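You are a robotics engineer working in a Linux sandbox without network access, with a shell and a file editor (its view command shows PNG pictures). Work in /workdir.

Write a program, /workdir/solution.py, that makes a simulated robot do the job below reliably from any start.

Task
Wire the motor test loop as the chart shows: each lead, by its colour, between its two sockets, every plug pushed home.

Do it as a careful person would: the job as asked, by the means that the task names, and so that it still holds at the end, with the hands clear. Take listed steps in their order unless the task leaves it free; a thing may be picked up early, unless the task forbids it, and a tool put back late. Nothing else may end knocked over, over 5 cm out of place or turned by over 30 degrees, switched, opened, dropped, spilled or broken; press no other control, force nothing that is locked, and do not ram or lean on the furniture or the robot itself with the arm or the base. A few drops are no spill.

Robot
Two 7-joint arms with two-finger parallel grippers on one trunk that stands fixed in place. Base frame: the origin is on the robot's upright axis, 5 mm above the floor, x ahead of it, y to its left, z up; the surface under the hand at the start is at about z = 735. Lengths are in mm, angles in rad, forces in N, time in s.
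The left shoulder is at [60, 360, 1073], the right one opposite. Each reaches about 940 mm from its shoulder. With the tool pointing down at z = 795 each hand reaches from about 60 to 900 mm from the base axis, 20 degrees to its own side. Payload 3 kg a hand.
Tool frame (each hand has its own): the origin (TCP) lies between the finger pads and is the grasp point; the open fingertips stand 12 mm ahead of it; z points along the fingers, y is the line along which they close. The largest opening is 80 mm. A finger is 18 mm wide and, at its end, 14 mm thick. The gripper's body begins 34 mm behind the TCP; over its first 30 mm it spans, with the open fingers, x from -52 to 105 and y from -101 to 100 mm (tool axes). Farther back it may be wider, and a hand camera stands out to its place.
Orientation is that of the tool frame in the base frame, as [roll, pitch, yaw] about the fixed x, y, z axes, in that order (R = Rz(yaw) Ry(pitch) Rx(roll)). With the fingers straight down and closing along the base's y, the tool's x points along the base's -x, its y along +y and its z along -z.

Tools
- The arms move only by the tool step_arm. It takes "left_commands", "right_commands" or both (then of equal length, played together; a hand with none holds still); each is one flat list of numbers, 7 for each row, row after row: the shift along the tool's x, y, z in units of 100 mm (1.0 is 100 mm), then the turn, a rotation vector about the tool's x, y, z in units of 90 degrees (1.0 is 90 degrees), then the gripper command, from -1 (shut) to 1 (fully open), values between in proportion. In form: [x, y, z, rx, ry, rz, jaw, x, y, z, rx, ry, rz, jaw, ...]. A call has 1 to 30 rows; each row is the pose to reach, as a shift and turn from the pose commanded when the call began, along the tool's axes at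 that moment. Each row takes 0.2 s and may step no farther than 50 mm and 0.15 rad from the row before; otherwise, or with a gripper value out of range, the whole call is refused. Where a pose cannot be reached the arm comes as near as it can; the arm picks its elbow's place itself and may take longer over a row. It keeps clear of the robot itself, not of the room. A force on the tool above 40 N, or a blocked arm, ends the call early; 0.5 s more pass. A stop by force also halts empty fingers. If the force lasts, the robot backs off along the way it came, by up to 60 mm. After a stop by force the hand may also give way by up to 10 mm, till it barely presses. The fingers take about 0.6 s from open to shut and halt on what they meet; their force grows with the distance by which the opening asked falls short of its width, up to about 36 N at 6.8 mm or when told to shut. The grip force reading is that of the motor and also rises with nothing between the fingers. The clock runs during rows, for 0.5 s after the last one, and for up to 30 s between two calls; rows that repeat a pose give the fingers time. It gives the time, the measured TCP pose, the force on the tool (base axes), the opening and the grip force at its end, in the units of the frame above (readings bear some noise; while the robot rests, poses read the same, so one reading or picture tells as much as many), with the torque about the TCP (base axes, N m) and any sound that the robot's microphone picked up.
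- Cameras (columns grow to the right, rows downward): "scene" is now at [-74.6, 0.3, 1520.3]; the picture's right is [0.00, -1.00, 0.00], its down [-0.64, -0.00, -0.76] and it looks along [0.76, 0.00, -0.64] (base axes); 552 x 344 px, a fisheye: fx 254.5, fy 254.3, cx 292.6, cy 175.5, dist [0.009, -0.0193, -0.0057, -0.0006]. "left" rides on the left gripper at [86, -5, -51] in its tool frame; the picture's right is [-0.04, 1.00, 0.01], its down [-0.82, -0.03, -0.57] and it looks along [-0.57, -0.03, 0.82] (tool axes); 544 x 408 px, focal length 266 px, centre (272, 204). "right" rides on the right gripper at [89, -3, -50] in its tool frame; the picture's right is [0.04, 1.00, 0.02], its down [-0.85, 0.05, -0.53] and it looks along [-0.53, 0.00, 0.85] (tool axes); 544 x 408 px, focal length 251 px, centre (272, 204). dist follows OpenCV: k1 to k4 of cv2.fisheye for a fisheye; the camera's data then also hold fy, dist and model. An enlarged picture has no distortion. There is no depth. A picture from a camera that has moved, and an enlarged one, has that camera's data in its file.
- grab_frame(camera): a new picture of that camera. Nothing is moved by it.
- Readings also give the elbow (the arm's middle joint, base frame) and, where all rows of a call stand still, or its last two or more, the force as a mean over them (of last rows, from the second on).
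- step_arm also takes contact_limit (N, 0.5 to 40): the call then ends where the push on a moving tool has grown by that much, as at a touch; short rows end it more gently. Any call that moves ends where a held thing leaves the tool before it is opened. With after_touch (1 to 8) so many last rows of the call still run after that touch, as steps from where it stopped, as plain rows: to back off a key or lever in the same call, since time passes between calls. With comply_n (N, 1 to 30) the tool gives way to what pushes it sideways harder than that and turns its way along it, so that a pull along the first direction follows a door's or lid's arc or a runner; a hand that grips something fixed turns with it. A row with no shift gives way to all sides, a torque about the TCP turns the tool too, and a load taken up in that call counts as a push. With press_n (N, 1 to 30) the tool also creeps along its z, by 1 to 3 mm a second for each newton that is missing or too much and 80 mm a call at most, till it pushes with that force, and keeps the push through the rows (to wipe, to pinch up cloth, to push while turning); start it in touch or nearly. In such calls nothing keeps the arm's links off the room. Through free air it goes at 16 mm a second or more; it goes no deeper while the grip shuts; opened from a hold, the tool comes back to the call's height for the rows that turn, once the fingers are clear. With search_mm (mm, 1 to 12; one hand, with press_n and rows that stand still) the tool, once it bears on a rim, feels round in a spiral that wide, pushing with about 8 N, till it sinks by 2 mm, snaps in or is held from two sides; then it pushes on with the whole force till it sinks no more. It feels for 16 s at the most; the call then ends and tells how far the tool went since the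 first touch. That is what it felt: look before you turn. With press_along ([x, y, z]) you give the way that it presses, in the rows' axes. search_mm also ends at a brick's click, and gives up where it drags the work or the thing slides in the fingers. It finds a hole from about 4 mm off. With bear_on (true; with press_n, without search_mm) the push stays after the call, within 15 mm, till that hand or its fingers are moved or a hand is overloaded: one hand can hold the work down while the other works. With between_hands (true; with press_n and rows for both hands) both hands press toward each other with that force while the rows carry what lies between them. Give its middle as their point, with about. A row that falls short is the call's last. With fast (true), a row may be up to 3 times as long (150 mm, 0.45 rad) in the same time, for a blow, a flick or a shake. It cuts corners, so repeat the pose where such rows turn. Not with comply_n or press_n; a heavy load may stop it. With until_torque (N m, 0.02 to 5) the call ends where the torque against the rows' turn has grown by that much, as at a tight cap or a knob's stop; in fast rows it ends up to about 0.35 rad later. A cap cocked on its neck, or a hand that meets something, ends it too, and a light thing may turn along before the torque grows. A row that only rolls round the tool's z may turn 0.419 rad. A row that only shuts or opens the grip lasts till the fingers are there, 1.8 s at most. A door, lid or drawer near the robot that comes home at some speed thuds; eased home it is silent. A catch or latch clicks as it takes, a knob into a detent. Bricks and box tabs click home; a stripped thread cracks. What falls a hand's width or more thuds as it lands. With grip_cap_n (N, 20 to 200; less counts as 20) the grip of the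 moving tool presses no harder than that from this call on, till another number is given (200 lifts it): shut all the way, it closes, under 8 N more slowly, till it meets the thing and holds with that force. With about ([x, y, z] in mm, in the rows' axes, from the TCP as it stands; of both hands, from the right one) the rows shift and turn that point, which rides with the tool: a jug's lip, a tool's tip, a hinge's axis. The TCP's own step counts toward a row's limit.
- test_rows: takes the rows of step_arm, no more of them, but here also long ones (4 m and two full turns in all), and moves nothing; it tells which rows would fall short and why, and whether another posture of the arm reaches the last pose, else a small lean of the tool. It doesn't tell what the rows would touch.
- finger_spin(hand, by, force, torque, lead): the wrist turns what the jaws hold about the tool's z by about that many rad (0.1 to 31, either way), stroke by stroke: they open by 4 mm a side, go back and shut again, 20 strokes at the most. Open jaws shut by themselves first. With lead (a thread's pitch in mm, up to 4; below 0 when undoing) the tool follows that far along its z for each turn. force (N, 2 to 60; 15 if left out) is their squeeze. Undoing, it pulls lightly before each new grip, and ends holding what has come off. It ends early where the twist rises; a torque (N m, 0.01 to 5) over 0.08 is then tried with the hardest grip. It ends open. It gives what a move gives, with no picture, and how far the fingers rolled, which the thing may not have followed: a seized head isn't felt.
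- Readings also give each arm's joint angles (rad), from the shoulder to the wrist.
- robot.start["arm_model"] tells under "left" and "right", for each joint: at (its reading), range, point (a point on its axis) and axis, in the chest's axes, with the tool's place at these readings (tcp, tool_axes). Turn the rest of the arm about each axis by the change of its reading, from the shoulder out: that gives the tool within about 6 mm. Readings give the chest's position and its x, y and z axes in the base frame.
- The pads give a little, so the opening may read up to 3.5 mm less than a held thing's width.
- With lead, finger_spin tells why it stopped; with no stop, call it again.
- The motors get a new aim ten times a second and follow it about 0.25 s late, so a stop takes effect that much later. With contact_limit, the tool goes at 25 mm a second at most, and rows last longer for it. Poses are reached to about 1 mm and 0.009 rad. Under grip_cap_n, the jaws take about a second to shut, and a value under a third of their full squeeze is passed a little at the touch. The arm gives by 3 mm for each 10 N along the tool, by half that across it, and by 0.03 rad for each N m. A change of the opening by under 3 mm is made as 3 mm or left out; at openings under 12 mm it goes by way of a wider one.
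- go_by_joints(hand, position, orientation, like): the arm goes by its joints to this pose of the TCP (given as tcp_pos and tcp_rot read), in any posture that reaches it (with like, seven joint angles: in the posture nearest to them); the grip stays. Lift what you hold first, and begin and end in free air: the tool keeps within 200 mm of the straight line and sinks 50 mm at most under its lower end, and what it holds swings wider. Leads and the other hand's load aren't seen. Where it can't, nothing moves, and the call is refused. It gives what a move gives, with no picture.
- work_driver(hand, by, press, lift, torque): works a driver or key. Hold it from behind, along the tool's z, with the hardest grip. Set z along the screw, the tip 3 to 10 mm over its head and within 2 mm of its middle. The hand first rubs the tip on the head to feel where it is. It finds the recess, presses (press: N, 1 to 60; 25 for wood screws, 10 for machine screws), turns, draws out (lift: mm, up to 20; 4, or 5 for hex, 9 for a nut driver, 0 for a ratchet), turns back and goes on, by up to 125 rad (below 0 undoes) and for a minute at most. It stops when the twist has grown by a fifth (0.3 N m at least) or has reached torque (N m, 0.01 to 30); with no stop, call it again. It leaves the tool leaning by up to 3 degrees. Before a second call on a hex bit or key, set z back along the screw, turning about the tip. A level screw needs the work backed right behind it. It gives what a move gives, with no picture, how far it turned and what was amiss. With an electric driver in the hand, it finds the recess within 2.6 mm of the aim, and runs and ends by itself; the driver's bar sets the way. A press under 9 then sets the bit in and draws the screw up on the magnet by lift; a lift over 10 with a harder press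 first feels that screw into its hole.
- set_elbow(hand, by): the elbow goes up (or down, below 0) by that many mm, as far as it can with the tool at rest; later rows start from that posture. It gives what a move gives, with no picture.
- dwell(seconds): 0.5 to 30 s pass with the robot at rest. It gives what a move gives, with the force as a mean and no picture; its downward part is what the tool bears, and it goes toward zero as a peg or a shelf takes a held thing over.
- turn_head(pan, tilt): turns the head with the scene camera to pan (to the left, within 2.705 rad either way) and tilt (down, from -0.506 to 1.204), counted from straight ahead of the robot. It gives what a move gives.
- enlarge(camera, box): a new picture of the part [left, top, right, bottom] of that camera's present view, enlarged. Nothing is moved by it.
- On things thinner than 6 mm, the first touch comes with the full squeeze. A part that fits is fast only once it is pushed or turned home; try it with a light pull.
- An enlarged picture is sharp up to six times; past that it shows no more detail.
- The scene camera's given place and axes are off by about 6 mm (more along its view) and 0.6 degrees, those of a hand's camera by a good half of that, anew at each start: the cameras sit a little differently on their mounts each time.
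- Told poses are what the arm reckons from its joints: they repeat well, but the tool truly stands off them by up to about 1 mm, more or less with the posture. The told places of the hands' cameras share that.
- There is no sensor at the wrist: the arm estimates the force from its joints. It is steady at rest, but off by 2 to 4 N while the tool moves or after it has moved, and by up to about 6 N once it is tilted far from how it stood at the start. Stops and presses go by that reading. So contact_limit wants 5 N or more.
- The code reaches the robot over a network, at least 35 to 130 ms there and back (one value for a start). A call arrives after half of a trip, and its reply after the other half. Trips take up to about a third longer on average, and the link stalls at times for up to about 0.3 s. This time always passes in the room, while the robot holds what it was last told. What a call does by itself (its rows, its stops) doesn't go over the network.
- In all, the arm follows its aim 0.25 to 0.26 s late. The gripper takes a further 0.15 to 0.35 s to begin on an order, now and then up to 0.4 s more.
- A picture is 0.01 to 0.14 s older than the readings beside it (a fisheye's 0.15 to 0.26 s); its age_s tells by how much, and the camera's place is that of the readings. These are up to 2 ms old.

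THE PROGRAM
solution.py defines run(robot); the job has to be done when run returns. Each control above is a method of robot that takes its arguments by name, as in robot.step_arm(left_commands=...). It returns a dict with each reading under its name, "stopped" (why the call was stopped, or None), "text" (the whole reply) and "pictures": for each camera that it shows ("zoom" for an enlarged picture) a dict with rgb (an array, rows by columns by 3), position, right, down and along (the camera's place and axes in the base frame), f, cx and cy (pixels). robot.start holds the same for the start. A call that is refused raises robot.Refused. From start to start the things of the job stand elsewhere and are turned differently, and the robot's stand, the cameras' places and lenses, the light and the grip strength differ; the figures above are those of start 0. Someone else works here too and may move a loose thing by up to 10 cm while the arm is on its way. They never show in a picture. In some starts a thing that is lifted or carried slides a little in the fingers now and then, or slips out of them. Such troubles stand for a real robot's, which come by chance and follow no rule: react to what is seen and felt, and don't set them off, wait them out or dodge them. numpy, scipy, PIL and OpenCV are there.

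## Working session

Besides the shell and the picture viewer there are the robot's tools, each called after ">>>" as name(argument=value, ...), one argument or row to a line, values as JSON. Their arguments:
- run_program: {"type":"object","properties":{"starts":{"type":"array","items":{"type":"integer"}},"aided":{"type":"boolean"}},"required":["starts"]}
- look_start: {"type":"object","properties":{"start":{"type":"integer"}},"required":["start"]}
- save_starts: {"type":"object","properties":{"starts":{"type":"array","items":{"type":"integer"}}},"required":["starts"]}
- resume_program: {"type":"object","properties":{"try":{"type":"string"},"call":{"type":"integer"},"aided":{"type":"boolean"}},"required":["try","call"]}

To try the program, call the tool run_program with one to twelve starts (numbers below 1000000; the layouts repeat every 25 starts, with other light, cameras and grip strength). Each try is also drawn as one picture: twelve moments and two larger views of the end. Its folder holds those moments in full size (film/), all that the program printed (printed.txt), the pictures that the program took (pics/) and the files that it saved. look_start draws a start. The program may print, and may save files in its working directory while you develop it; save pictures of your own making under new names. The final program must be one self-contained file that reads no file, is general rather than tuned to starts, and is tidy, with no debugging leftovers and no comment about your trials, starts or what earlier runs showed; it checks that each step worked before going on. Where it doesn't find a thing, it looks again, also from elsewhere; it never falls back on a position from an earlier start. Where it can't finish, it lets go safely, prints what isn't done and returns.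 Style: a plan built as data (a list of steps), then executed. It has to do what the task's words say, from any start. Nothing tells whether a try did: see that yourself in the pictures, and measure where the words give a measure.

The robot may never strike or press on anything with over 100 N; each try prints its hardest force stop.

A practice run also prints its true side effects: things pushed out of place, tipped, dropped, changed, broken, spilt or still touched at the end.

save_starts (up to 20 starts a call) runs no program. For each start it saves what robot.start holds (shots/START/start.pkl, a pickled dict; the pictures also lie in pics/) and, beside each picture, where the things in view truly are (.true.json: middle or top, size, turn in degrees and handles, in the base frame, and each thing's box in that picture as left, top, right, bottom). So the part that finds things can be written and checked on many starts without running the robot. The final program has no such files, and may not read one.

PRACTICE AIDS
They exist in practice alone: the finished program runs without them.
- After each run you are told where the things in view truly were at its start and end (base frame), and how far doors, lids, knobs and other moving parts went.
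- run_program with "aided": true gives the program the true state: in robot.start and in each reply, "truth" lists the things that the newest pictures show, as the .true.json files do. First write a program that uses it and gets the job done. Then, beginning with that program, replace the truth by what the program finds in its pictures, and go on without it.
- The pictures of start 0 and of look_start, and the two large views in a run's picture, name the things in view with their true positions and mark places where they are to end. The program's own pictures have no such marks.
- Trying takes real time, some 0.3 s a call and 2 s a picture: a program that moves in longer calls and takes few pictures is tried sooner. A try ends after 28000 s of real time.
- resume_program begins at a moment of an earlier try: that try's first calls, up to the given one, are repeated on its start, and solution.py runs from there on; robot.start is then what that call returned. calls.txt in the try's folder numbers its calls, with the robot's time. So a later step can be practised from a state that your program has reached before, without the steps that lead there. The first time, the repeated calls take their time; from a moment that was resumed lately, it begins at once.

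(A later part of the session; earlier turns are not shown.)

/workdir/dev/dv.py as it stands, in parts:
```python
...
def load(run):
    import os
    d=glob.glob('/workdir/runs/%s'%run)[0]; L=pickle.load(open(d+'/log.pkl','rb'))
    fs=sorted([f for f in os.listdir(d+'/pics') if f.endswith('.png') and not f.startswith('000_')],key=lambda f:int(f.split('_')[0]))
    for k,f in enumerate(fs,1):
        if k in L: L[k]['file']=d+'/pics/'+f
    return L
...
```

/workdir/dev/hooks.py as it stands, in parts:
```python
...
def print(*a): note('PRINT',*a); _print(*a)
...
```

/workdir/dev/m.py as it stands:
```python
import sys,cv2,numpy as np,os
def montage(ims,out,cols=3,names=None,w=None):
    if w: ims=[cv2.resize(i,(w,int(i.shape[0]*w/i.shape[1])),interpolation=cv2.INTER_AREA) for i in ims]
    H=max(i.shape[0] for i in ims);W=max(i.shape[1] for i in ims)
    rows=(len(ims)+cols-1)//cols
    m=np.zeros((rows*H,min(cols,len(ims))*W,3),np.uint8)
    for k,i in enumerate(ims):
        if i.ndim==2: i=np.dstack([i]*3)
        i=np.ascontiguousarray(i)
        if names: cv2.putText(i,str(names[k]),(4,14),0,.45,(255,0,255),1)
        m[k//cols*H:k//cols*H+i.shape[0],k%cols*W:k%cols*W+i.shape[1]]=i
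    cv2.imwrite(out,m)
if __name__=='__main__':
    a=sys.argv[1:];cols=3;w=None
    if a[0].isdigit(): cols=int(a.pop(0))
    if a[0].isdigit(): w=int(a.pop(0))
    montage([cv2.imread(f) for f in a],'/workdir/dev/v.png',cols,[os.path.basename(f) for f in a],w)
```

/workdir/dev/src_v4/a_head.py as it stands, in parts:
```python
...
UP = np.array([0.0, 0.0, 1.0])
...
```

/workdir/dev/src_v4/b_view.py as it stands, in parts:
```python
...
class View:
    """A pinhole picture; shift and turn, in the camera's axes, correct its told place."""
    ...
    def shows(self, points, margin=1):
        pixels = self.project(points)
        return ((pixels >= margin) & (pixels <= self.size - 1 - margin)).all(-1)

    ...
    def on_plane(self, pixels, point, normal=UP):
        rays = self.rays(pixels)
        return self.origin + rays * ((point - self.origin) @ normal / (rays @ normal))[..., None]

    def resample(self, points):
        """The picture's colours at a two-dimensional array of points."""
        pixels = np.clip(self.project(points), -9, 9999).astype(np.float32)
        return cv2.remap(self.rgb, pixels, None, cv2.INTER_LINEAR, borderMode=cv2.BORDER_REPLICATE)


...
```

View /workdir/dev/v.png

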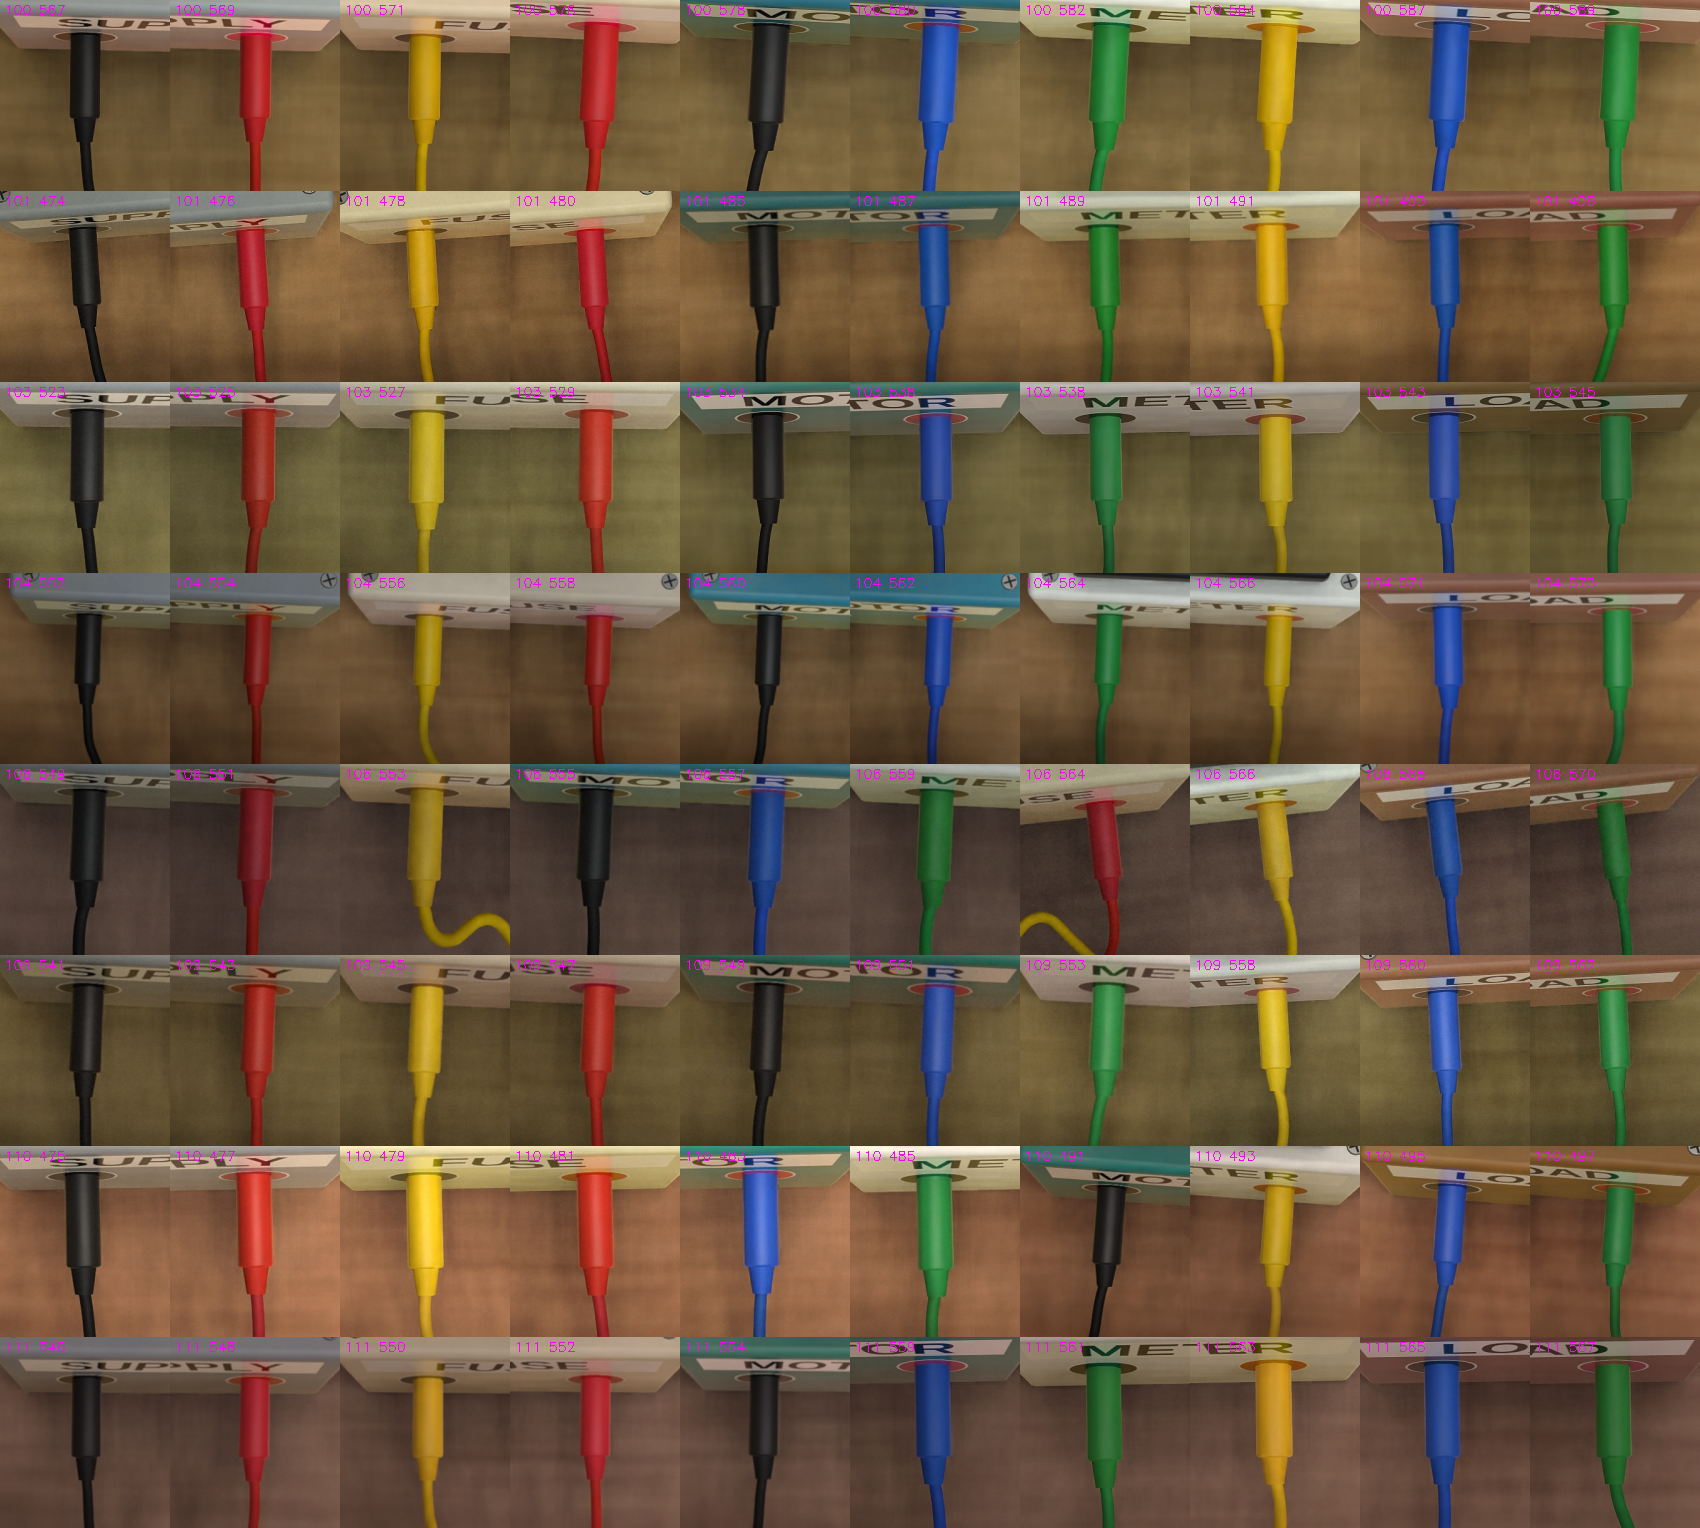

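View /workdir/runs/050_start102/film.png

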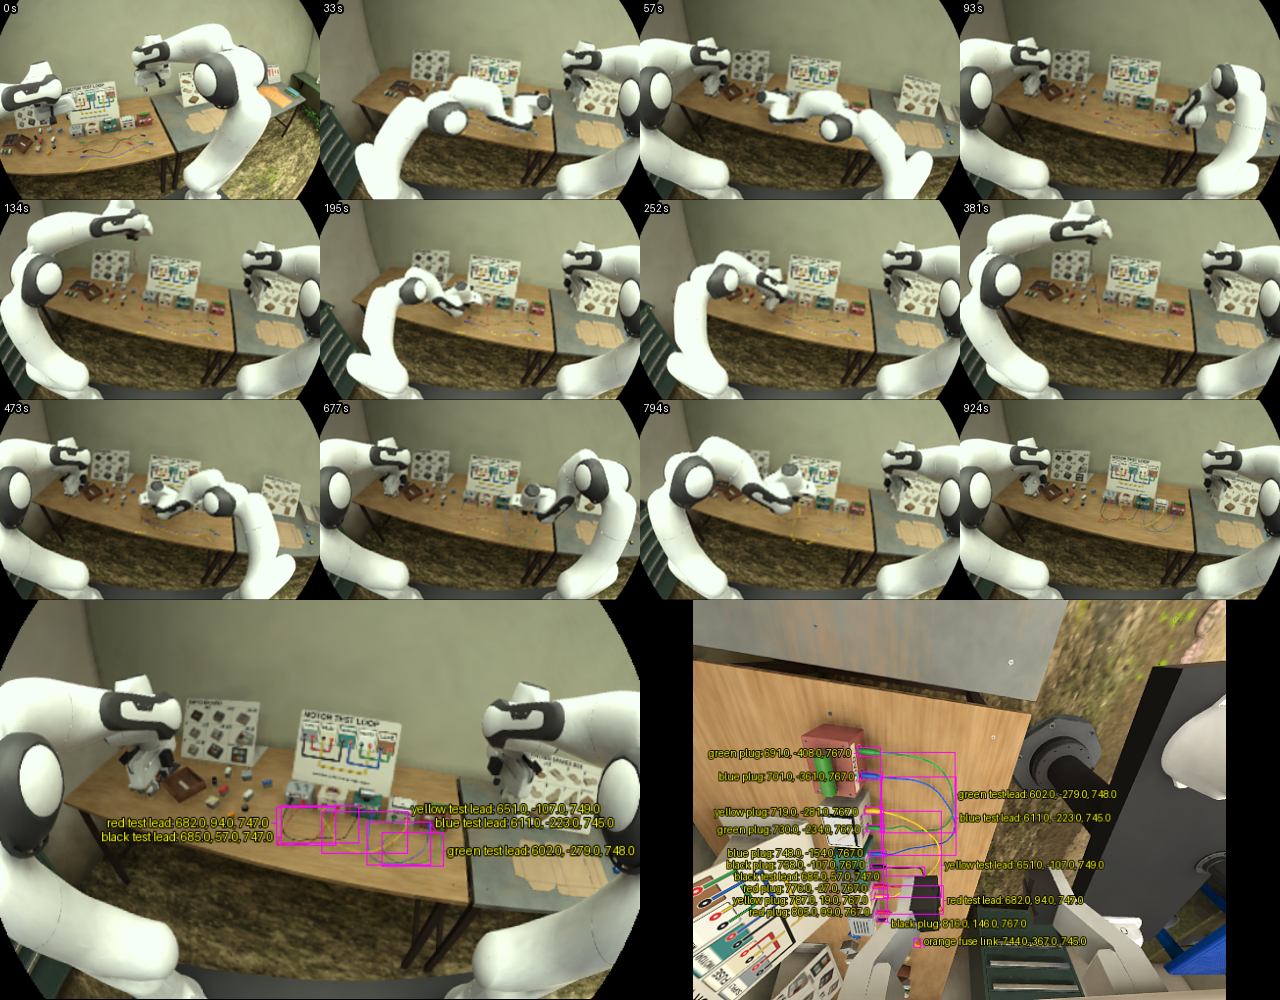

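```bash
cd /workdir && python3 - <<'E'
import re
L=[l.split() for l in open('runs/050_start102/calls.txt')]
t=0;o=[]
for l in L:
    n=int(l[0]);tt=float(l[1]);k={'step_arm':'','enlarge':'Z','test_rows':'T','go_by_joints':'J','grab_frame':'F'}.get(l[3],l[3])
    if 84<=n<=320: o.append(('\n%d:'%n if k=='J' else '')+k+('%.1f'%(tt-t) if k=='' else '%d'%n if k in'ZF' else '')+''.join(l[4:]))
    t=tt
print(' '.join(o))
E
cd runs/050_start102/pics && python3 ../../../dev/m.py 4 420 163_zoom.png 169_zoom.png 187_left.png 201_zoom.png 206_zoom.png 209_zoom.png 218_zoom.png 224_zoom.png 225_zoom.png 236_left.png 241_zoom.png 246_zoom.png
```

```text
Z84 21.9 4.9 5.0 1.8 Z89 Z90 1.1 1.4 1.1 2.0 2.2 3.3 2.2 1.2 1.2 1.9 Z101 1.0 3.5 
104:J Z105 Z106 Z107 T 3.4 Z110 T 1.3 0.8 2.3 1.8 2.3 1.2 Z118 6.1 0.8 Z121 Z122 1.3 1.3 1.4 1.8 2.2 3.3 2.2 1.7 1.1 2.0 Z133 1.0 3.6 
136:J Z137 Z138 Z139 T 3.1 Z142 T 1.4 0.7 2.6 1.8 2.4 1.2 7.8 0.7 1.2 2.1 1.8 5.5 1.2 1.0 F158 1.1 1.0 0.8 0.8 1.2 0.7 0.9 1.1 0.7 0.9 2.6 
170:J Z171 Z172 Z173 T 2.8 Z176 T 1.5 Z179 T 2.8 0.7 2.4 1.8 2.1 1.4 Z187 22.0 4.9 5.0 3.2 Z192 Z193 T 9.0 0.7 2.3 1.2 1.2 1.6 1.5 1.1 F203 1.0 1.8 
206:J Z207 Z208 Z209 T 2.3 Z212 T 1.3 0.7 2.4 1.7 2.1 1.2 Z220 22.0 1.6 4.9 5.0 3.6 Z226 Z227 1.2 1.4 1.4 1.6 2.2 3.4 2.1 1.4 1.1 2.0 Z238 1.2 3.5 
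241:J Z242 Z243 Z244 T 4.4 Z247 T 2.0 0.8 2.4 1.7 2.6 1.2 Z255 8.8 0.8 Z258 Z259 1.1 1.4 1.2 3.1 3.3 2.2 1.3 1.1 2.0 Z269 1.0 2.9 
272:J Z273 Z274 Z275 T 4.5 Z278 T 1.8 Z281 1.0 F283 1.0 4.0 
286:J Z287 Z288 Z289 T 2.9 Z292 T 2.0 0.8 2.3 1.8 2.3 1.1 Z300 22.1 4.9 5.0 2.3 Z305 Z306 1.1 1.4 1.4 3.2 3.3 2.2 1.7 1.1 2.0 Z316 1.0 3.0 
319:J Z320
```

View /workdir/dev/v.png

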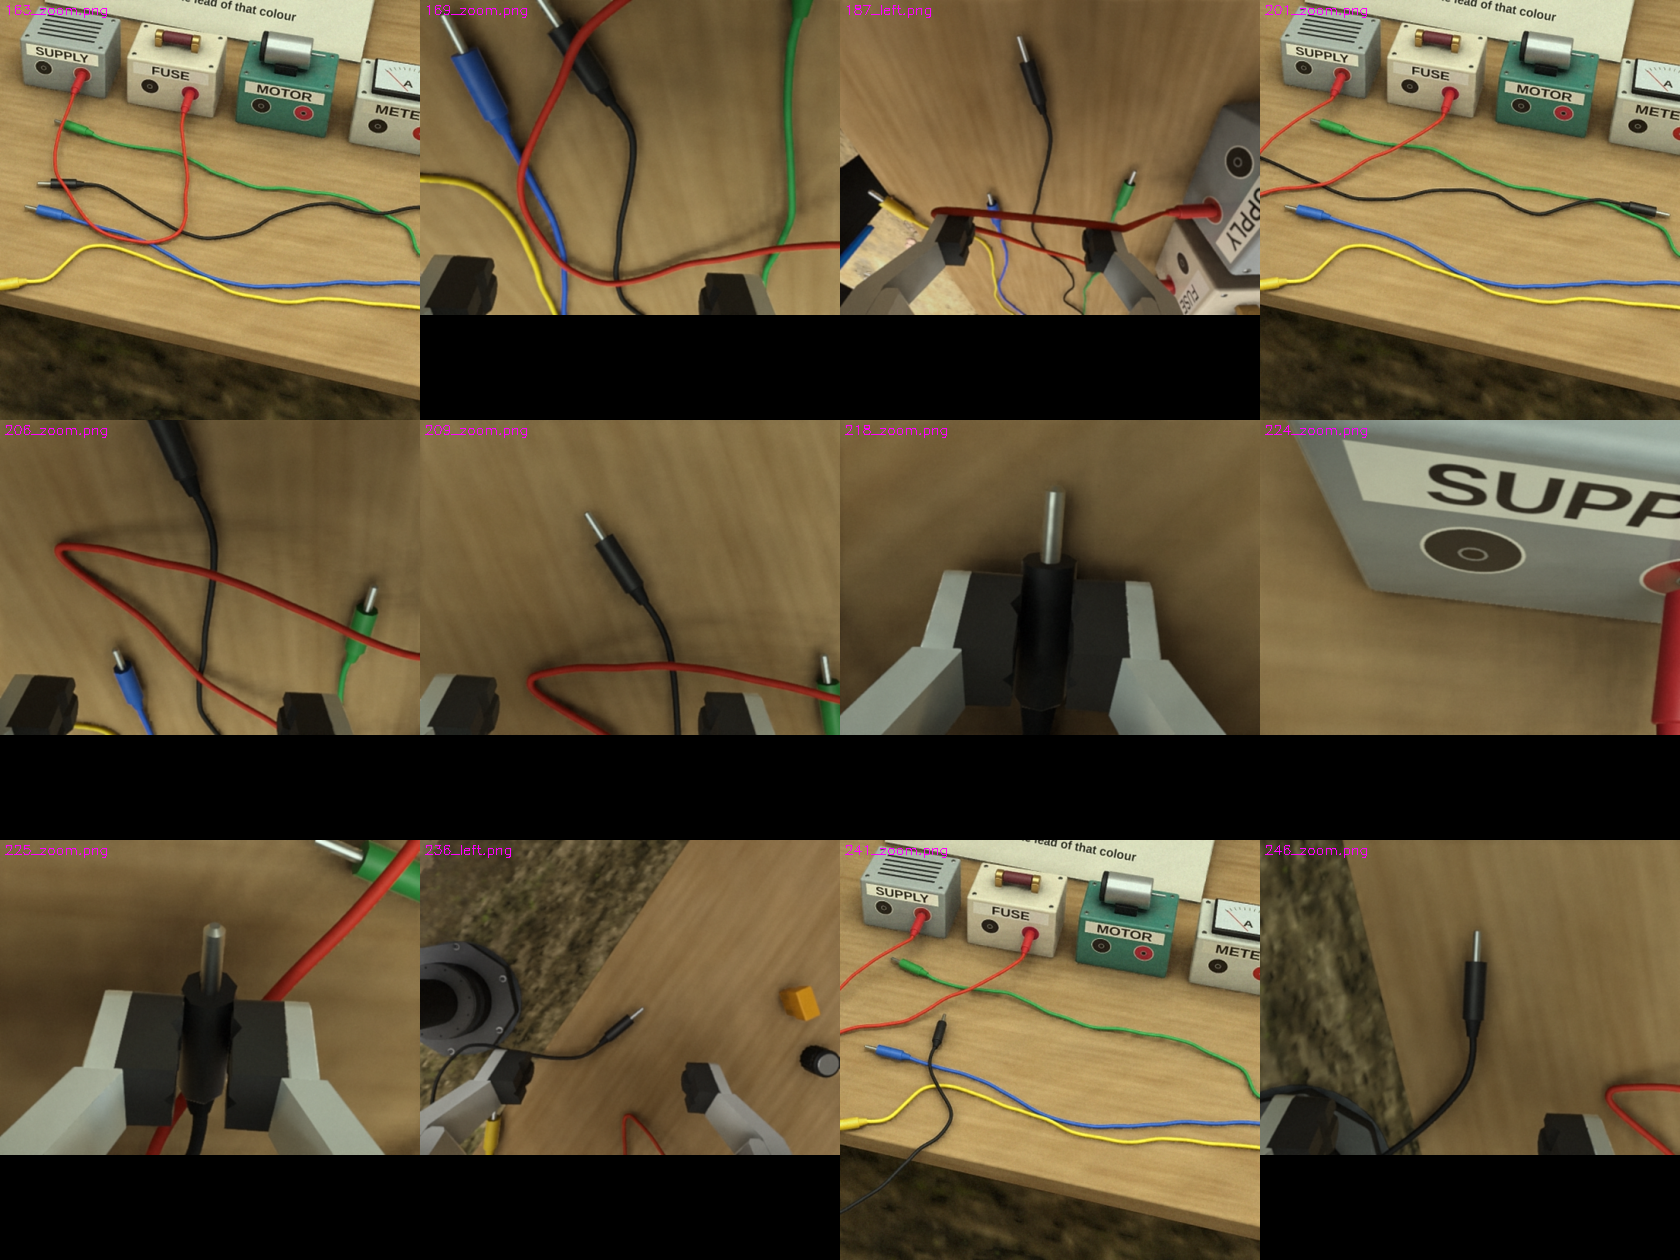

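```bash
cd /workdir && cat src/e_plan.py
```

```text
# ---------------------------------------------------------------- choosing what to do with a lead

PLUG_TILTS = np.radians([30, 44])  # tilts at which a hand can push a plug home without meeting a box
GRIP_BEHIND = 19.0  # from the barrel's front to the middle of the grip
STANDOFF = 75.0  # how far short of home the hand stops to look at socket and plug
USABLE_LENGTH = 440.0  # from a seated plug's tail to the front of the other plug
HANG_HEIGHT, TOUCHDOWN_HEIGHT = 545.0, 500.0  # of a hand from which a whole lead hangs
OVERHANG = 62.0  # how far beside the fingers a cord hangs down
CARRY_HEIGHT, CLEAR_HEIGHT = 62.0, 150.0  # of the TCP: above the leads, and above everything
RELAY_COST, RAKE_COST = 3.0, 7.5  # against 0 for taking a free plug straight to its socket


@dataclass(frozen=True)
class Grasp:
    arm: Arm
    pose: Pose  # with the fingers on the table
    opening: float  # 0 for shut fingers that rake the lead along
    point: np.ndarray  # on the lead
    lead_heading: float  # of the lead there, towards the plug's pin
    to_front: float  # along the lead from there to the barrel's front
    cost: float

    @property
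    def is_rake(self):
        return self.opening == 0

    @property
    def on_barrel(self):
        return self.to_front < BARREL

    @property
    def flip(self):
        """0 if the plug is on the camera's side of the hand, else half a turn."""
        return np.pi * (np.cos(self.pose.heading - self.lead_heading) < 0)

    @property
    def can_plug(self):
        return self.on_barrel and not self.flip and self.pose.tilt >= PLUG_TILTS[0]


@dataclass(frozen=True)
class Transfer:
    """Take a lead along a way: to a socket, or to a place where it is better to take."""
    planner: object
    grasp: Grasp
    way: list
    cost: float
    socket: int = None


@dataclass
class Seat:
    """What is known of a plug that an arm has put into a socket."""
    arm: Arm
    snapped: bool = False
    is_doubted: bool = False  # since some plug was heard to come loose


@dataclass
class Lead:
    colour: str
    sockets: list
    seated: dict = field(default_factory=dict)  # socket -> Seat
    setbacks: list = field(default_factory=list)  # grasps that came to nothing
    moved_last: bool = False
    tries: int = 0  # since a plug last went home

    @property
    def open_sockets(self):
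        return [socket for socket in self.sockets if socket not in self.seated]

    @property
    def is_connected(self):
        return not self.open_sockets and all(seat.snapped and not seat.is_doubted for seat in self.seated.values())


def low_stretch(tilt, height):
    """From where to where, ahead of the TCP, fingertips on the table are lower than height."""
    slope, way = np.tan(np.abs(tilt)) + 1e-6, np.where(tilt < 0, -1, 1)
    edge = FINGER_TIP * np.sin(tilt) - way * FINGER_HALF_WIDTH * np.cos(tilt)
    return edge - way * height * slope, edge + way * np.minimum(height / slope, 2 * FINGER_HALF_WIDTH * np.cos(tilt))


def cheapest(things):
    return sorted(things, key=lambda thing: thing.cost)


class Planner:
    """Finds the transfers that would bring one lead on, and what they cost."""

    def __init__(self, survey, skyline, arms, lead):
        self.survey, self.skyline, self.arms, self.lead = survey, skyline, arms, lead
        self.bench = bench = survey.bench
        self.inward = along(bench.heading)
        self.anchor = bench.sockets[min(lead.seated)] - 45 * self.inward if lead.seated else None
        self.plugs = survey.plugs(lead.colour)[:len(lead.open_sockets)]
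        self.foreign = survey.clearances(lead.colour)[1]
        self.edge = survey.distances_to(~survey.on_table)

    def offers(self):
        """Pairs of a rank and a transfer, the lowest rank first; None stands for "nothing lower follows".

        A lead that has been begun goes first, then those that lie close along the boxes.
        """
        depth = max((-self.bench.local(plug.behind(GRIP_BEHIND))[0] for plug in self.plugs), default=0)
        begun = self.lead.seated or self.lead.moved_last
        delay = (-6 if begun else np.clip(depth - 40, 0, 130) / 6 + depth / 100) + self.lead.tries ** 2 / 3

        def ranked(least, find):
            yield delay + least, None
            yield from ((delay + transfer.cost, transfer) for transfer in cheapest(find()))

        kinds = (0, self.direct_transfers), (RELAY_COST, self.relays), (RAKE_COST, self.rakes)
        return heapq.merge(*(ranked(*kind) for kind in kinds), key=lambda offer: offer[0])

    def direct_transfers(self):
        return [t for plug in self.plugs for t in self.pluggings(self.barrel_grasps(self.survey, self.arms, plug))]

    def relays(self):
        found = [self.barrel_grasps(self.survey, self.arms, plug) for plug in self.plugs]
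        found += [self.cord_grasps(self.survey, self.arms, cord) for cord in self.loose_ends()]
        return [transfer for grasps in found for transfer in self.layings(grasps)]

    def revised(self, transfer, table):
        """What the same hand could do in place of a transfer, going by the map of a closer look."""
        grasp, colour, arms = transfer.grasp, self.lead.colour, [transfer.grasp.arm]
        plugs = sorted(table.plugs(colour), key=lambda plug: length(plug.behind(grasp.to_front) - grasp.point) - 100 * plug.score)
        grasps = self.barrel_grasps(table, arms, plugs[0]) if plugs else []
        direct = self.pluggings(grasps)
        if any(transfer.cost < RELAY_COST for transfer in direct):
            return cheapest(direct)
        if grasp.on_barrel:
            by_cord = self.cord_grasps(table, arms, table.cord(colour, plugs[0].front)) if plugs else []
            return cheapest(direct + self.layings(grasps) + self.layings(by_cord))
        cord = table.cord(colour, grasp.point)
        turns = wrap(2 * (cord.headings - grasp.lead_heading)) / 2
        cord = Cord(cord.points, grasp.lead_heading + turns,
                    grasp.to_front - (cord.points - grasp.point) @ along(grasp.lead_heading))
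        near = (length(cord.points - grasp.point) < 30) & (np.abs(turns) < 0.8)
        return cheapest(self.layings(self.cord_grasps(table, arms, cord.where(near))))

    def loose_ends(self):
        """The cord, once from each loose end. Where no plug is seen, the end is where the cord is lost."""
        survey, colour = self.survey, self.lead.colour
        ends = [survey.cord(colour, plug.front) for plug in self.plugs]
        points = survey.trace(colour)[0]
        if len(points) and len(ends) < len(self.lead.open_sockets):
            known = ends[0] if ends else survey.cord(colour, np.median(points, axis=0) if self.anchor is None else self.anchor)
            while len(ends) < len(self.lead.open_sockets):
                known = survey.cord(colour, known.points[known.distances.argmax()])
                ends.append(replace(known, distances=known.distances + 15))
        return ends

    # Taking hold

    def grasps(self, table, arms, cord, radius, styles):
        """The grasps that are free and in reach, the best first.

        Each style (turn of the hand from the lead, tilt, opening, cost) is tried at each point.
        """
        place, style = grid(range(len(cord.points)), range(len(styles))).astype(int).T
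        points, headings, to_front = cord.points[place], cord.headings[place], cord.distances[place]
        turn, tilt, opening, cost = np.asarray(styles)[style].T
        ahead, aside = along(headings + turn), across(headings + turn)
        positions = self.bench.at_height(points - ahead * np.mean(low_stretch(tilt, radius), axis=0)[:, None],
                                         finger_drop(tilt)[:, None])
        stations = np.linspace(*low_stretch(tilt, radius / 2 + 4), 4).T

        def room(distances, offsets):
            offsets = np.hstack([offsets, -offsets])
            spots = (positions[:, None, None] + ahead[:, None, None] * stations[:, :, None, None]
                     + aside[:, None, None] * offsets[:, None, :, None])
            return table.at(distances, spots).min((1, 2))

        own, foreign = table.clearances(self.lead.colour)
        under = opening[:, None] / 2 + np.linspace(0, FINGER_THICKNESS, 4)
        spare = room(foreign, np.hstack([under, opening[:, None] / 2 * np.linspace(0.1, 0.85, 4)]))
        astride = room(own, under + (3 if radius > CORD_RADIUS else 0))
        cost = cost + np.maximum(8 - spare, 0) ** 2 / 12 + np.maximum(3 - astride, 0) * 0.6
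        cost += np.maximum(to_front - 60, 0) / 70 + self.penalty(points, tilt)
        found = []
        for arm, width in itertools.product(arms, np.unique(opening)):
            wrist = arm.wrist_heading(headings + turn, positions)
            strain = arm.strain(positions, wrist, tilt)
            good = np.flatnonzero((opening == width) & (strain < 1) & (spare > 1) & (astride > 0.8))
            hands = positions[good, None] + arm.shape(width) @ tool_axes(wrist[good], tilt[good]).transpose(0, 2, 1)
            found += [Grasp(arm, Pose(positions[i], wrist[i], tilt[i]), width, points[i], headings[i],
                            to_front[i], cost[i] + strain[i]) for i in good[self.skyline.clears(hands)]]
        return cheapest(found)

    def penalty(self, points, tilt):
        """The added cost of trying again what has failed before."""
        return sum((length(points - failed.point) < 18) * (0.8 + 0.8 * (tilt == failed.pose.tilt))
                   for failed in self.lead.setbacks)

    def barrel_grasps(self, table, arms, plug):
        """A barrel that the shutting fingers have to turn also moves on, so it is taken nearer its front."""
        leans = [(0, PLUG_TILTS[0], 0), (0, PLUG_TILTS[1], 0.6), (0, 0, 0), (np.pi, 0, 0), (np.pi, PLUG_TILTS[0], 0.3)]
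        axis = plug.behind(np.linspace(0, BARREL + CONE, 9)[:, None])
        propped = 1.5 * (table.at(table.clearances(plug.colour)[1], axis).min() < 3)
        found = []
        for skew, opening, more in ((0, 22, 0), (0, 19, 0.4), (0, 16, 1.0), (20, 28, 0.6), (38, 40, 1.6), (52, 56, 2.8)):
            styles = [(flip + way * np.radians(skew), tilt, opening, cost + more + propped)
                      for flip, tilt, cost in leans for way in {1, 1 - 2 * (skew > 0)}]
            to_front = GRIP_BEHIND - skew / 10
            barrel = Cord(plug.behind(to_front)[None], np.array([plug.heading]), np.array([to_front]))
            found += self.grasps(table, arms, barrel, PLUG_RADIUS, styles)
        return cheapest(found)

    def cord_grasps(self, table, arms, cord):
        """Beside the boxes the hand only fits at a slant to the cord, which turns as the fingers shut."""
        styles = [(flip + way * np.radians(skew), np.radians(tilt), opening, (skew / 45) ** 2 + abs(tilt) / 40)
                  for flip in (0, np.pi) for tilt in (0, -15, 15, 30, 44)
                  for skew, opening in ((0, 15), (25, 25), (45, 38), (58, 52), (68, 72)) for way in {1, 1 - 2 * (skew > 0)}]
        cord = cord.where((cord.distances > BARREL + CONE + 16) & (cord.distances < 270))
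        grasps = self.grasps(table, arms, cord, CORD_RADIUS, styles) if len(cord.points) else []
        return [grasp for grasp in grasps if grasp.to_front > BARREL + CONE + 4 + grasp.opening / 2]

    def rakes(self):
        """Transfers that draw the cord away from the boxes with the shut fingertips."""
        bench, survey, found = self.bench, self.survey, []
        lanes = np.linspace(-30, 30, 11)
        runs = np.arange(0, 66, 5.0)
        for cord in self.loose_ends():
            cord = cord.where((bench.local(cord.points)[:, 0] > -90) & (cord.distances > 45) & (cord.distances < 270)
                              & (np.abs(np.sin(cord.headings - bench.heading)) > 0.75))
            for point, heading, distance in zip(cord.points, cord.headings, cord.distances):
                swept = grid(runs, lanes, [0])
                swept[:, 0] = np.abs(swept[:, 1]) * 0.4 - swept[:, 0]
                free = np.minimum.accumulate(survey.at(self.foreign, point + swept @ bench.axes).reshape(len(runs), -1).min(1))
                run = max(runs[free > 16].max(initial=0), 25)
                spare = survey.at(self.foreign, point + grid([4, 10, 16], [-14, 0, 14], [0]) @ bench.axes).min()
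                slant = 14 * abs(np.tan(heading - bench.heading + np.pi / 2))
                cost = RAKE_COST + distance / 120 + max(16 - free[5], 0) / 6 + (65 - run) / 30 + 3 * (spare < 2)
                for arm, tilt, gap in itertools.product(self.arms, PLUG_TILTS, (9, 5, 2)):
                    position = bench.at_height(point + (gap + slant - low_stretch(tilt, 0)[0]) * self.inward, finger_drop(tilt))
                    pose = Pose(position, arm.wrist_heading(bench.heading, position), tilt)
                    strain = arm.strain(position, pose.heading, tilt)
                    if strain < 1 and self.skyline.clears(position + arm.shape(0) @ pose.axes.T):
                        grasp = Grasp(arm, pose, 0, point, heading, distance,
                                      cost + strain + tilt / 2 + (9 - gap) ** 2 / 30 + self.penalty(point, tilt))
                        found.append(Transfer(self, grasp, [pose.shifted(-(run + gap) * self.inward)], grasp.cost))
        return cheapest(found)[:3]

    # Going to a socket

    def home_pose(self, arm, socket, tilt):
        """About where the hand is when its plug is home, or None if it cannot get there."""
        position = self.bench.sockets[socket] - GRIP_BEHIND * self.inward + (finger_drop(tilt) - PLUG_RADIUS) * UP
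        pose = Pose(position, arm.wrist_heading(self.bench.heading, position), tilt)
        return pose if arm.strain(position, pose.heading, tilt) < 1 else None

    def pluggings(self, grasps):
        """Transfers that take a plug to a socket, for the best grasp of each arm and tilt.

        The first plug of a lead is lifted till the lead hangs free, and the other one is landed on a free spot.
        """
        best, found = {}, []
        for grasp in grasps:
            if grasp.can_plug:
                best.setdefault((grasp.arm, grasp.pose.tilt), grasp)
        for grasp, socket in itertools.product(best.values(), self.lead.open_sockets):
            arm, home = grasp.arm, self.home_pose(grasp.arm, socket, grasp.pose.tilt)
            if home is None:
                continue
            cost = grasp.cost + arm.strain(home.position, home.heading, home.tilt)
            last = [home.shifted(-STANDOFF * self.inward + 15 * UP)]
            rest = [other for other in self.lead.open_sockets if other != socket]
            if rest:
                more, poses = self.landing(grasp, home, rest[0])
                cost, last = cost + more, poses + last
            else:
                cost += 4 * (abs(home.heading - grasp.pose.heading) > 3.6)
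            if np.isfinite(cost):
                found.append(Transfer(self, grasp, self.carrying(arm, grasp.pose, last), cost, socket))
        return found

    def carrying(self, arm, start, last):
        """The way from start through the last poses, over the lowest safe height."""
        z = max(self.bench.table_z + CARRY_HEIGHT, start.position[2])
        while not arm.passes(self.skyline, [start.at_z(z), last[0].at_z(max(z, last[0].position[2]))]):
            z += 12
        return [start.at_z(z), last[0].at_z(max(z, last[0].position[2])), *last]

    # Putting a plug down

    def spot_costs(self, points, headings, sockets, scatter):
        """The cost of leaving a plug, give or take scatter, at each point with each heading."""
        bench, survey = self.bench, self.survey
        cost = np.full(len(points), np.inf)
        for taker, socket, tilt in itertools.product(self.arms, sockets, PLUG_TILTS):
            if self.home_pose(taker, socket, tilt):
                positions, tilts = bench.at_height(points, finger_drop(tilt)), np.full(len(points), tilt)
                wrist = taker.wrist_heading(headings, positions)
                strain = np.max([taker.strain(positions, wrist + play, tilts) for play in (-0.3, 0.3)], axis=0)
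                fits = (strain < 1) & (np.abs(wrist - bench.heading) < np.pi)
                way = length(points - bench.sockets[socket])
                cost = np.minimum(cost, np.where(fits, strain + way / 500 + 2 * (tilt - PLUG_TILTS[0]), np.inf))
        turn = np.minimum(np.abs(wrap(headings - bench.heading)) + 0.4, np.pi / 2)
        cost[-bench.local(points)[:, 0] < np.maximum(102 * np.sin(turn), 50) + scatter] = np.inf
        cost[survey.at(self.edge, points) < 35 + scatter] = np.inf
        cost += np.maximum(110 - survey.at(survey.distances_to(survey.bulky), points), 0) / 40
        patch = grid([-14, 0, 16], [-22, -11, 0, 11, 22])
        patches = points[:, None] + along(headings)[:, None] * patch[:, :1] + across(headings)[:, None] * patch[:, 1:]
        return cost + 4 * np.exp(-survey.at(self.foreign, patches).min(1) / scatter)

    def landing(self, grasp, home, rest):
        """The cost and the poses of hanging the lead free and landing its tail for the socket rest."""
        bench, arm = self.bench, grasp.arm
        spots = grid(np.arange(-215, -60, 10), np.arange(-340, 381, 10), [0])
        points, beside = bench.world(spots), spots[:, 1] - bench.local(home.position)[1]
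        headings = bench.heading + np.arctan2(beside / 2, spots[:, 0] + 300)
        hands = bench.at_height(points + OVERHANG * self.inward, HANG_HEIGHT)
        strain = arm.strain(hands, np.full(len(hands), home.heading), np.full(len(hands), home.tilt))
        cost = self.spot_costs(points, headings, [rest], 25) + np.where(strain < 1, 0.5 * strain, np.inf)
        cost[(np.abs(beside) < 80) | (length(points - home.position) > USABLE_LENGTH - 70)] = np.inf
        cost += 1.5 * (beside * bench.local(bench.sockets[rest] - home.position + bench.origin)[1] < 0)
        best = cost.argmin()
        hang = replace(home, position=hands[best])
        touchdown = hang.at_z(bench.table_z + TOUCHDOWN_HEIGHT)

        # The lead is drawn out along itself, so the hand rises close to where it took hold.
        way = length(hands - grasp.point) + 1000 * (strain > 0.7) + 2 * np.abs(spots[:, 0] + 160)
        top = replace(home, position=hands[(way + 3 * np.maximum(np.abs(spots[:, 1]) - bench.half_length, 0)).argmin()])
        return 0.5 * cost[best], [top, hang, touchdown, touchdown.shifted(-130 * (along(headings[best]) + UP))]

    def laying(self, grasp, start=None):
        """The transfer that lays the grasped end where a hand can take it to its socket; else None."""
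        bench, survey, arm, tilt = self.bench, self.survey, grasp.arm, grasp.pose.tilt
        spots = grid(np.arange(-250, -60, 12), np.arange(-336, 373, 12), np.radians(np.arange(-120, 121, 20)))
        points, headings = bench.world(spots * [1, 1, 0]), bench.heading + spots[:, 2]
        trail = grasp.to_front - GRIP_BEHIND
        cost = self.spot_costs(points, headings, self.lead.open_sockets, 14 + trail / 6)
        points, headings, cost = (values[np.isfinite(cost)] for values in (points, headings, cost))

        # The hand sets the dangling plug on its spot, and lays the cord down as it backs away.
        height = finger_drop(tilt) + 22 + trail
        tops = bench.at_height(points - min(0.8 * trail, OVERHANG) * along(headings), height)
        drops = bench.at_height(points - trail * along(headings), finger_drop(tilt))
        wrist, tilts = arm.wrist_heading(headings + grasp.flip, drops), np.full(len(points), tilt)
        strain = np.maximum(arm.strain(drops, wrist, tilts), arm.strain(tops, wrist, tilts))
        cost += np.where(strain < 1, 0.5 * strain, np.inf) + (wrist - grasp.pose.heading) ** 2 / 8
        cost += length(drops - grasp.point) / 500 + np.maximum(22 - survey.at(self.foreign, drops), 0) / 30
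        cost[survey.at(self.edge, drops) < 25] = np.inf
        if self.anchor is not None:
            taut = np.maximum(length(drops - self.anchor), length(tops - self.anchor)) + grasp.to_front - USABLE_LENGTH
            cost[taut > 0] = np.inf

        # A cord that is left bent or pushed together springs back and takes the plug along.
        before, behind = (survey.cord(self.lead.colour, grasp.point + way * along(grasp.lead_heading)) for way in (15, -20))
        if len(before.points) == len(behind.points) > 0:
            cord = before.where(before.distances >= behind.distances)
            if len(cord.points):
                lie = drops - cord.points[np.abs(cord.distances - 190).argmin()]
                cost += 0.6 * wrap(headings - heading_of(lie)) ** 2 + np.maximum(130 - length(lie), 0) / 60
        for i in np.argsort(cost)[:200]:
            top, goal = Pose(tops[i], wrist[i], tilt), Pose(drops[i], wrist[i], tilt)
            if np.isfinite(cost[i]) and arm.passes(self.skyline, [top, goal]):
                way = self.carrying(arm, start or grasp.pose, [top, goal])
                return Transfer(self, grasp, way, RELAY_COST + grasp.cost + 0.5 * cost[i])
        return None

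    def layings(self, grasps):
        """Transfers that lay the lead down, for the best grasp of each arm and way round."""
        best = {}
        for grasp in grasps:
            if grasp.cost < grasps[0].cost + 2.5:
                best.setdefault((grasp.arm, grasp.flip), grasp)
        return [transfer for transfer in map(self.laying, best.values()) if transfer]
```

```bash
cd /workdir && cat > dev/sv.py <<'E'
# sv.py run [from to] : surveys of a run without hooks, straightened
exec(open('/workdir/dev/dv.py').read())
import os,json
d='/workdir/runs/%s/pics/'%sys.argv[1]
ks=sorted(int(f.split('_')[0]) for f in os.listdir(d) if f.endswith('zoom.png'))
def P(k):
    j=json.load(open(d+'%03d_zoom.json'%k)); j['rgb']=cv2.imread(d+'%03d_zoom.png'%k); return j
S=[k for k in ks if k+1 in ks and k+2 in ks and P(k)['position'][2]>1400]
if len(sys.argv)>2: S=[k for k in S if int(sys.argv[2])<=k<=int(sys.argv[3])]
ims=[]
for k in S:
    V=[View(P(i)) for i in(k,k+1,k+2)]; c=V[0].on_plane(V[0].centre,740*UP)
    G=c*[1,1,0]+np.dstack([*np.meshgrid(np.arange(190,-240,-2.),np.arange(420,-460,-2.),indexing='ij'),np.full((215,440),740)])
    im=np.zeros(G.shape,np.uint8)
    for v in V[::-1]: m=v.shows(G); im[m]=v.resample(G)[m]
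    ims.append(im)
montage(ims,'/workdir/dev/v.png',4,S)
E
head -c 600 runs/050_start108/pics/012_zoom.json; python3 dev/sv.py 050_start108
```

```text
{"position": [-73.9, 3.4, 1522.0], "right": [0.0381, -0.9993, 0.0], "down": [-0.6294, -0.024, -0.7767], "along": [0.7761, 0.0296, -0.6299], "f": 563.8, "cx": 274.2, "cy": 257.8, "age_s": 0.173}
```

View /workdir/dev/v.png

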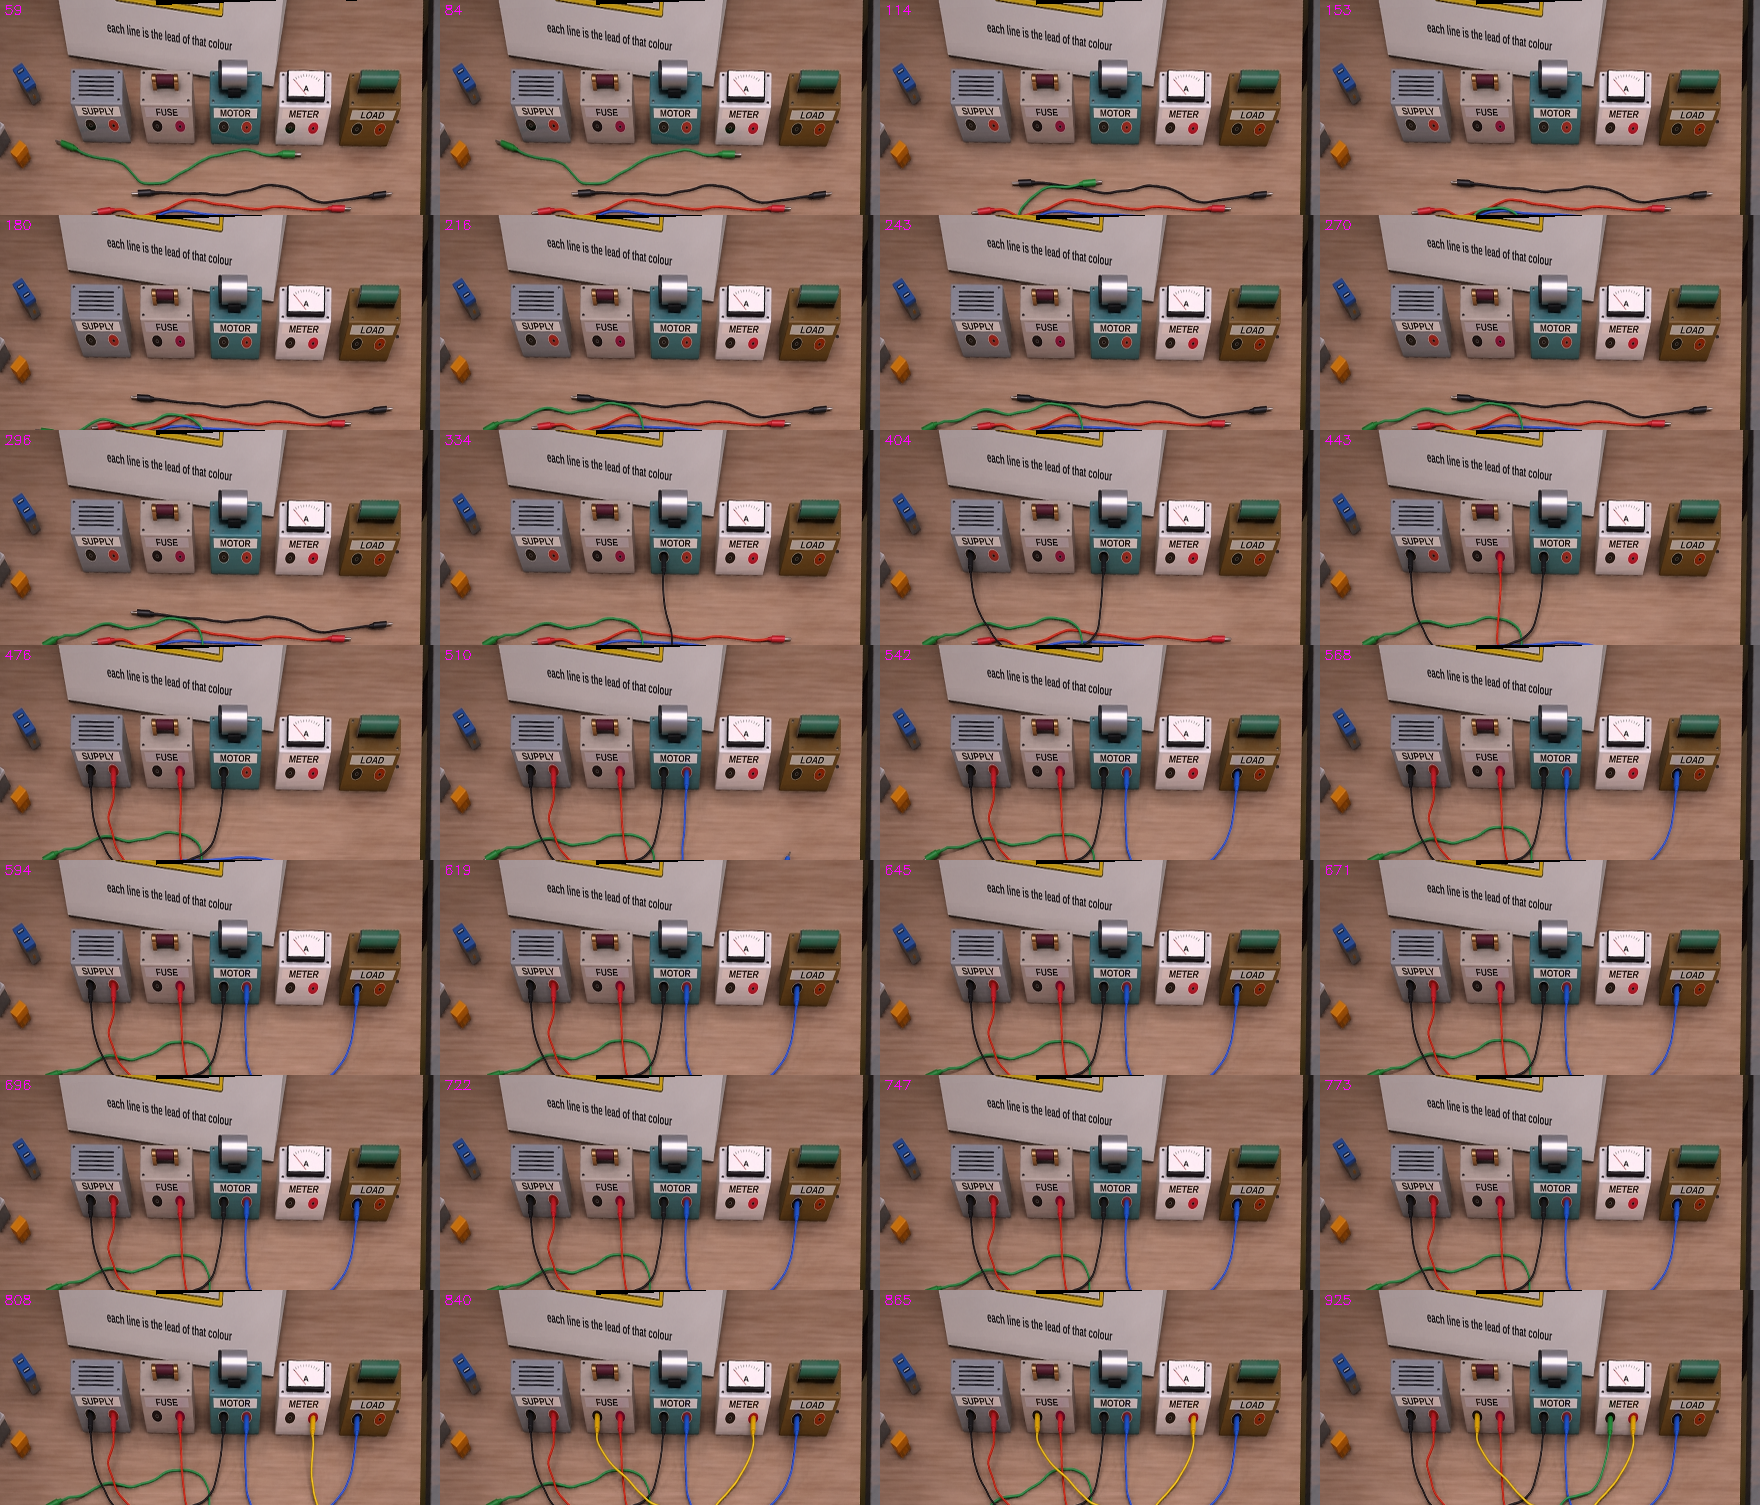

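```bash
cd /workdir && sed -i 's/np.arange(190,-240,-2.),np.arange(420,-460,-2.)/np.arange(0,-430,-2.),np.arange(480,-400,-2.)/' dev/sv.py && python3 dev/sv.py 050_start108 84 840
```

```text
(no output)
```

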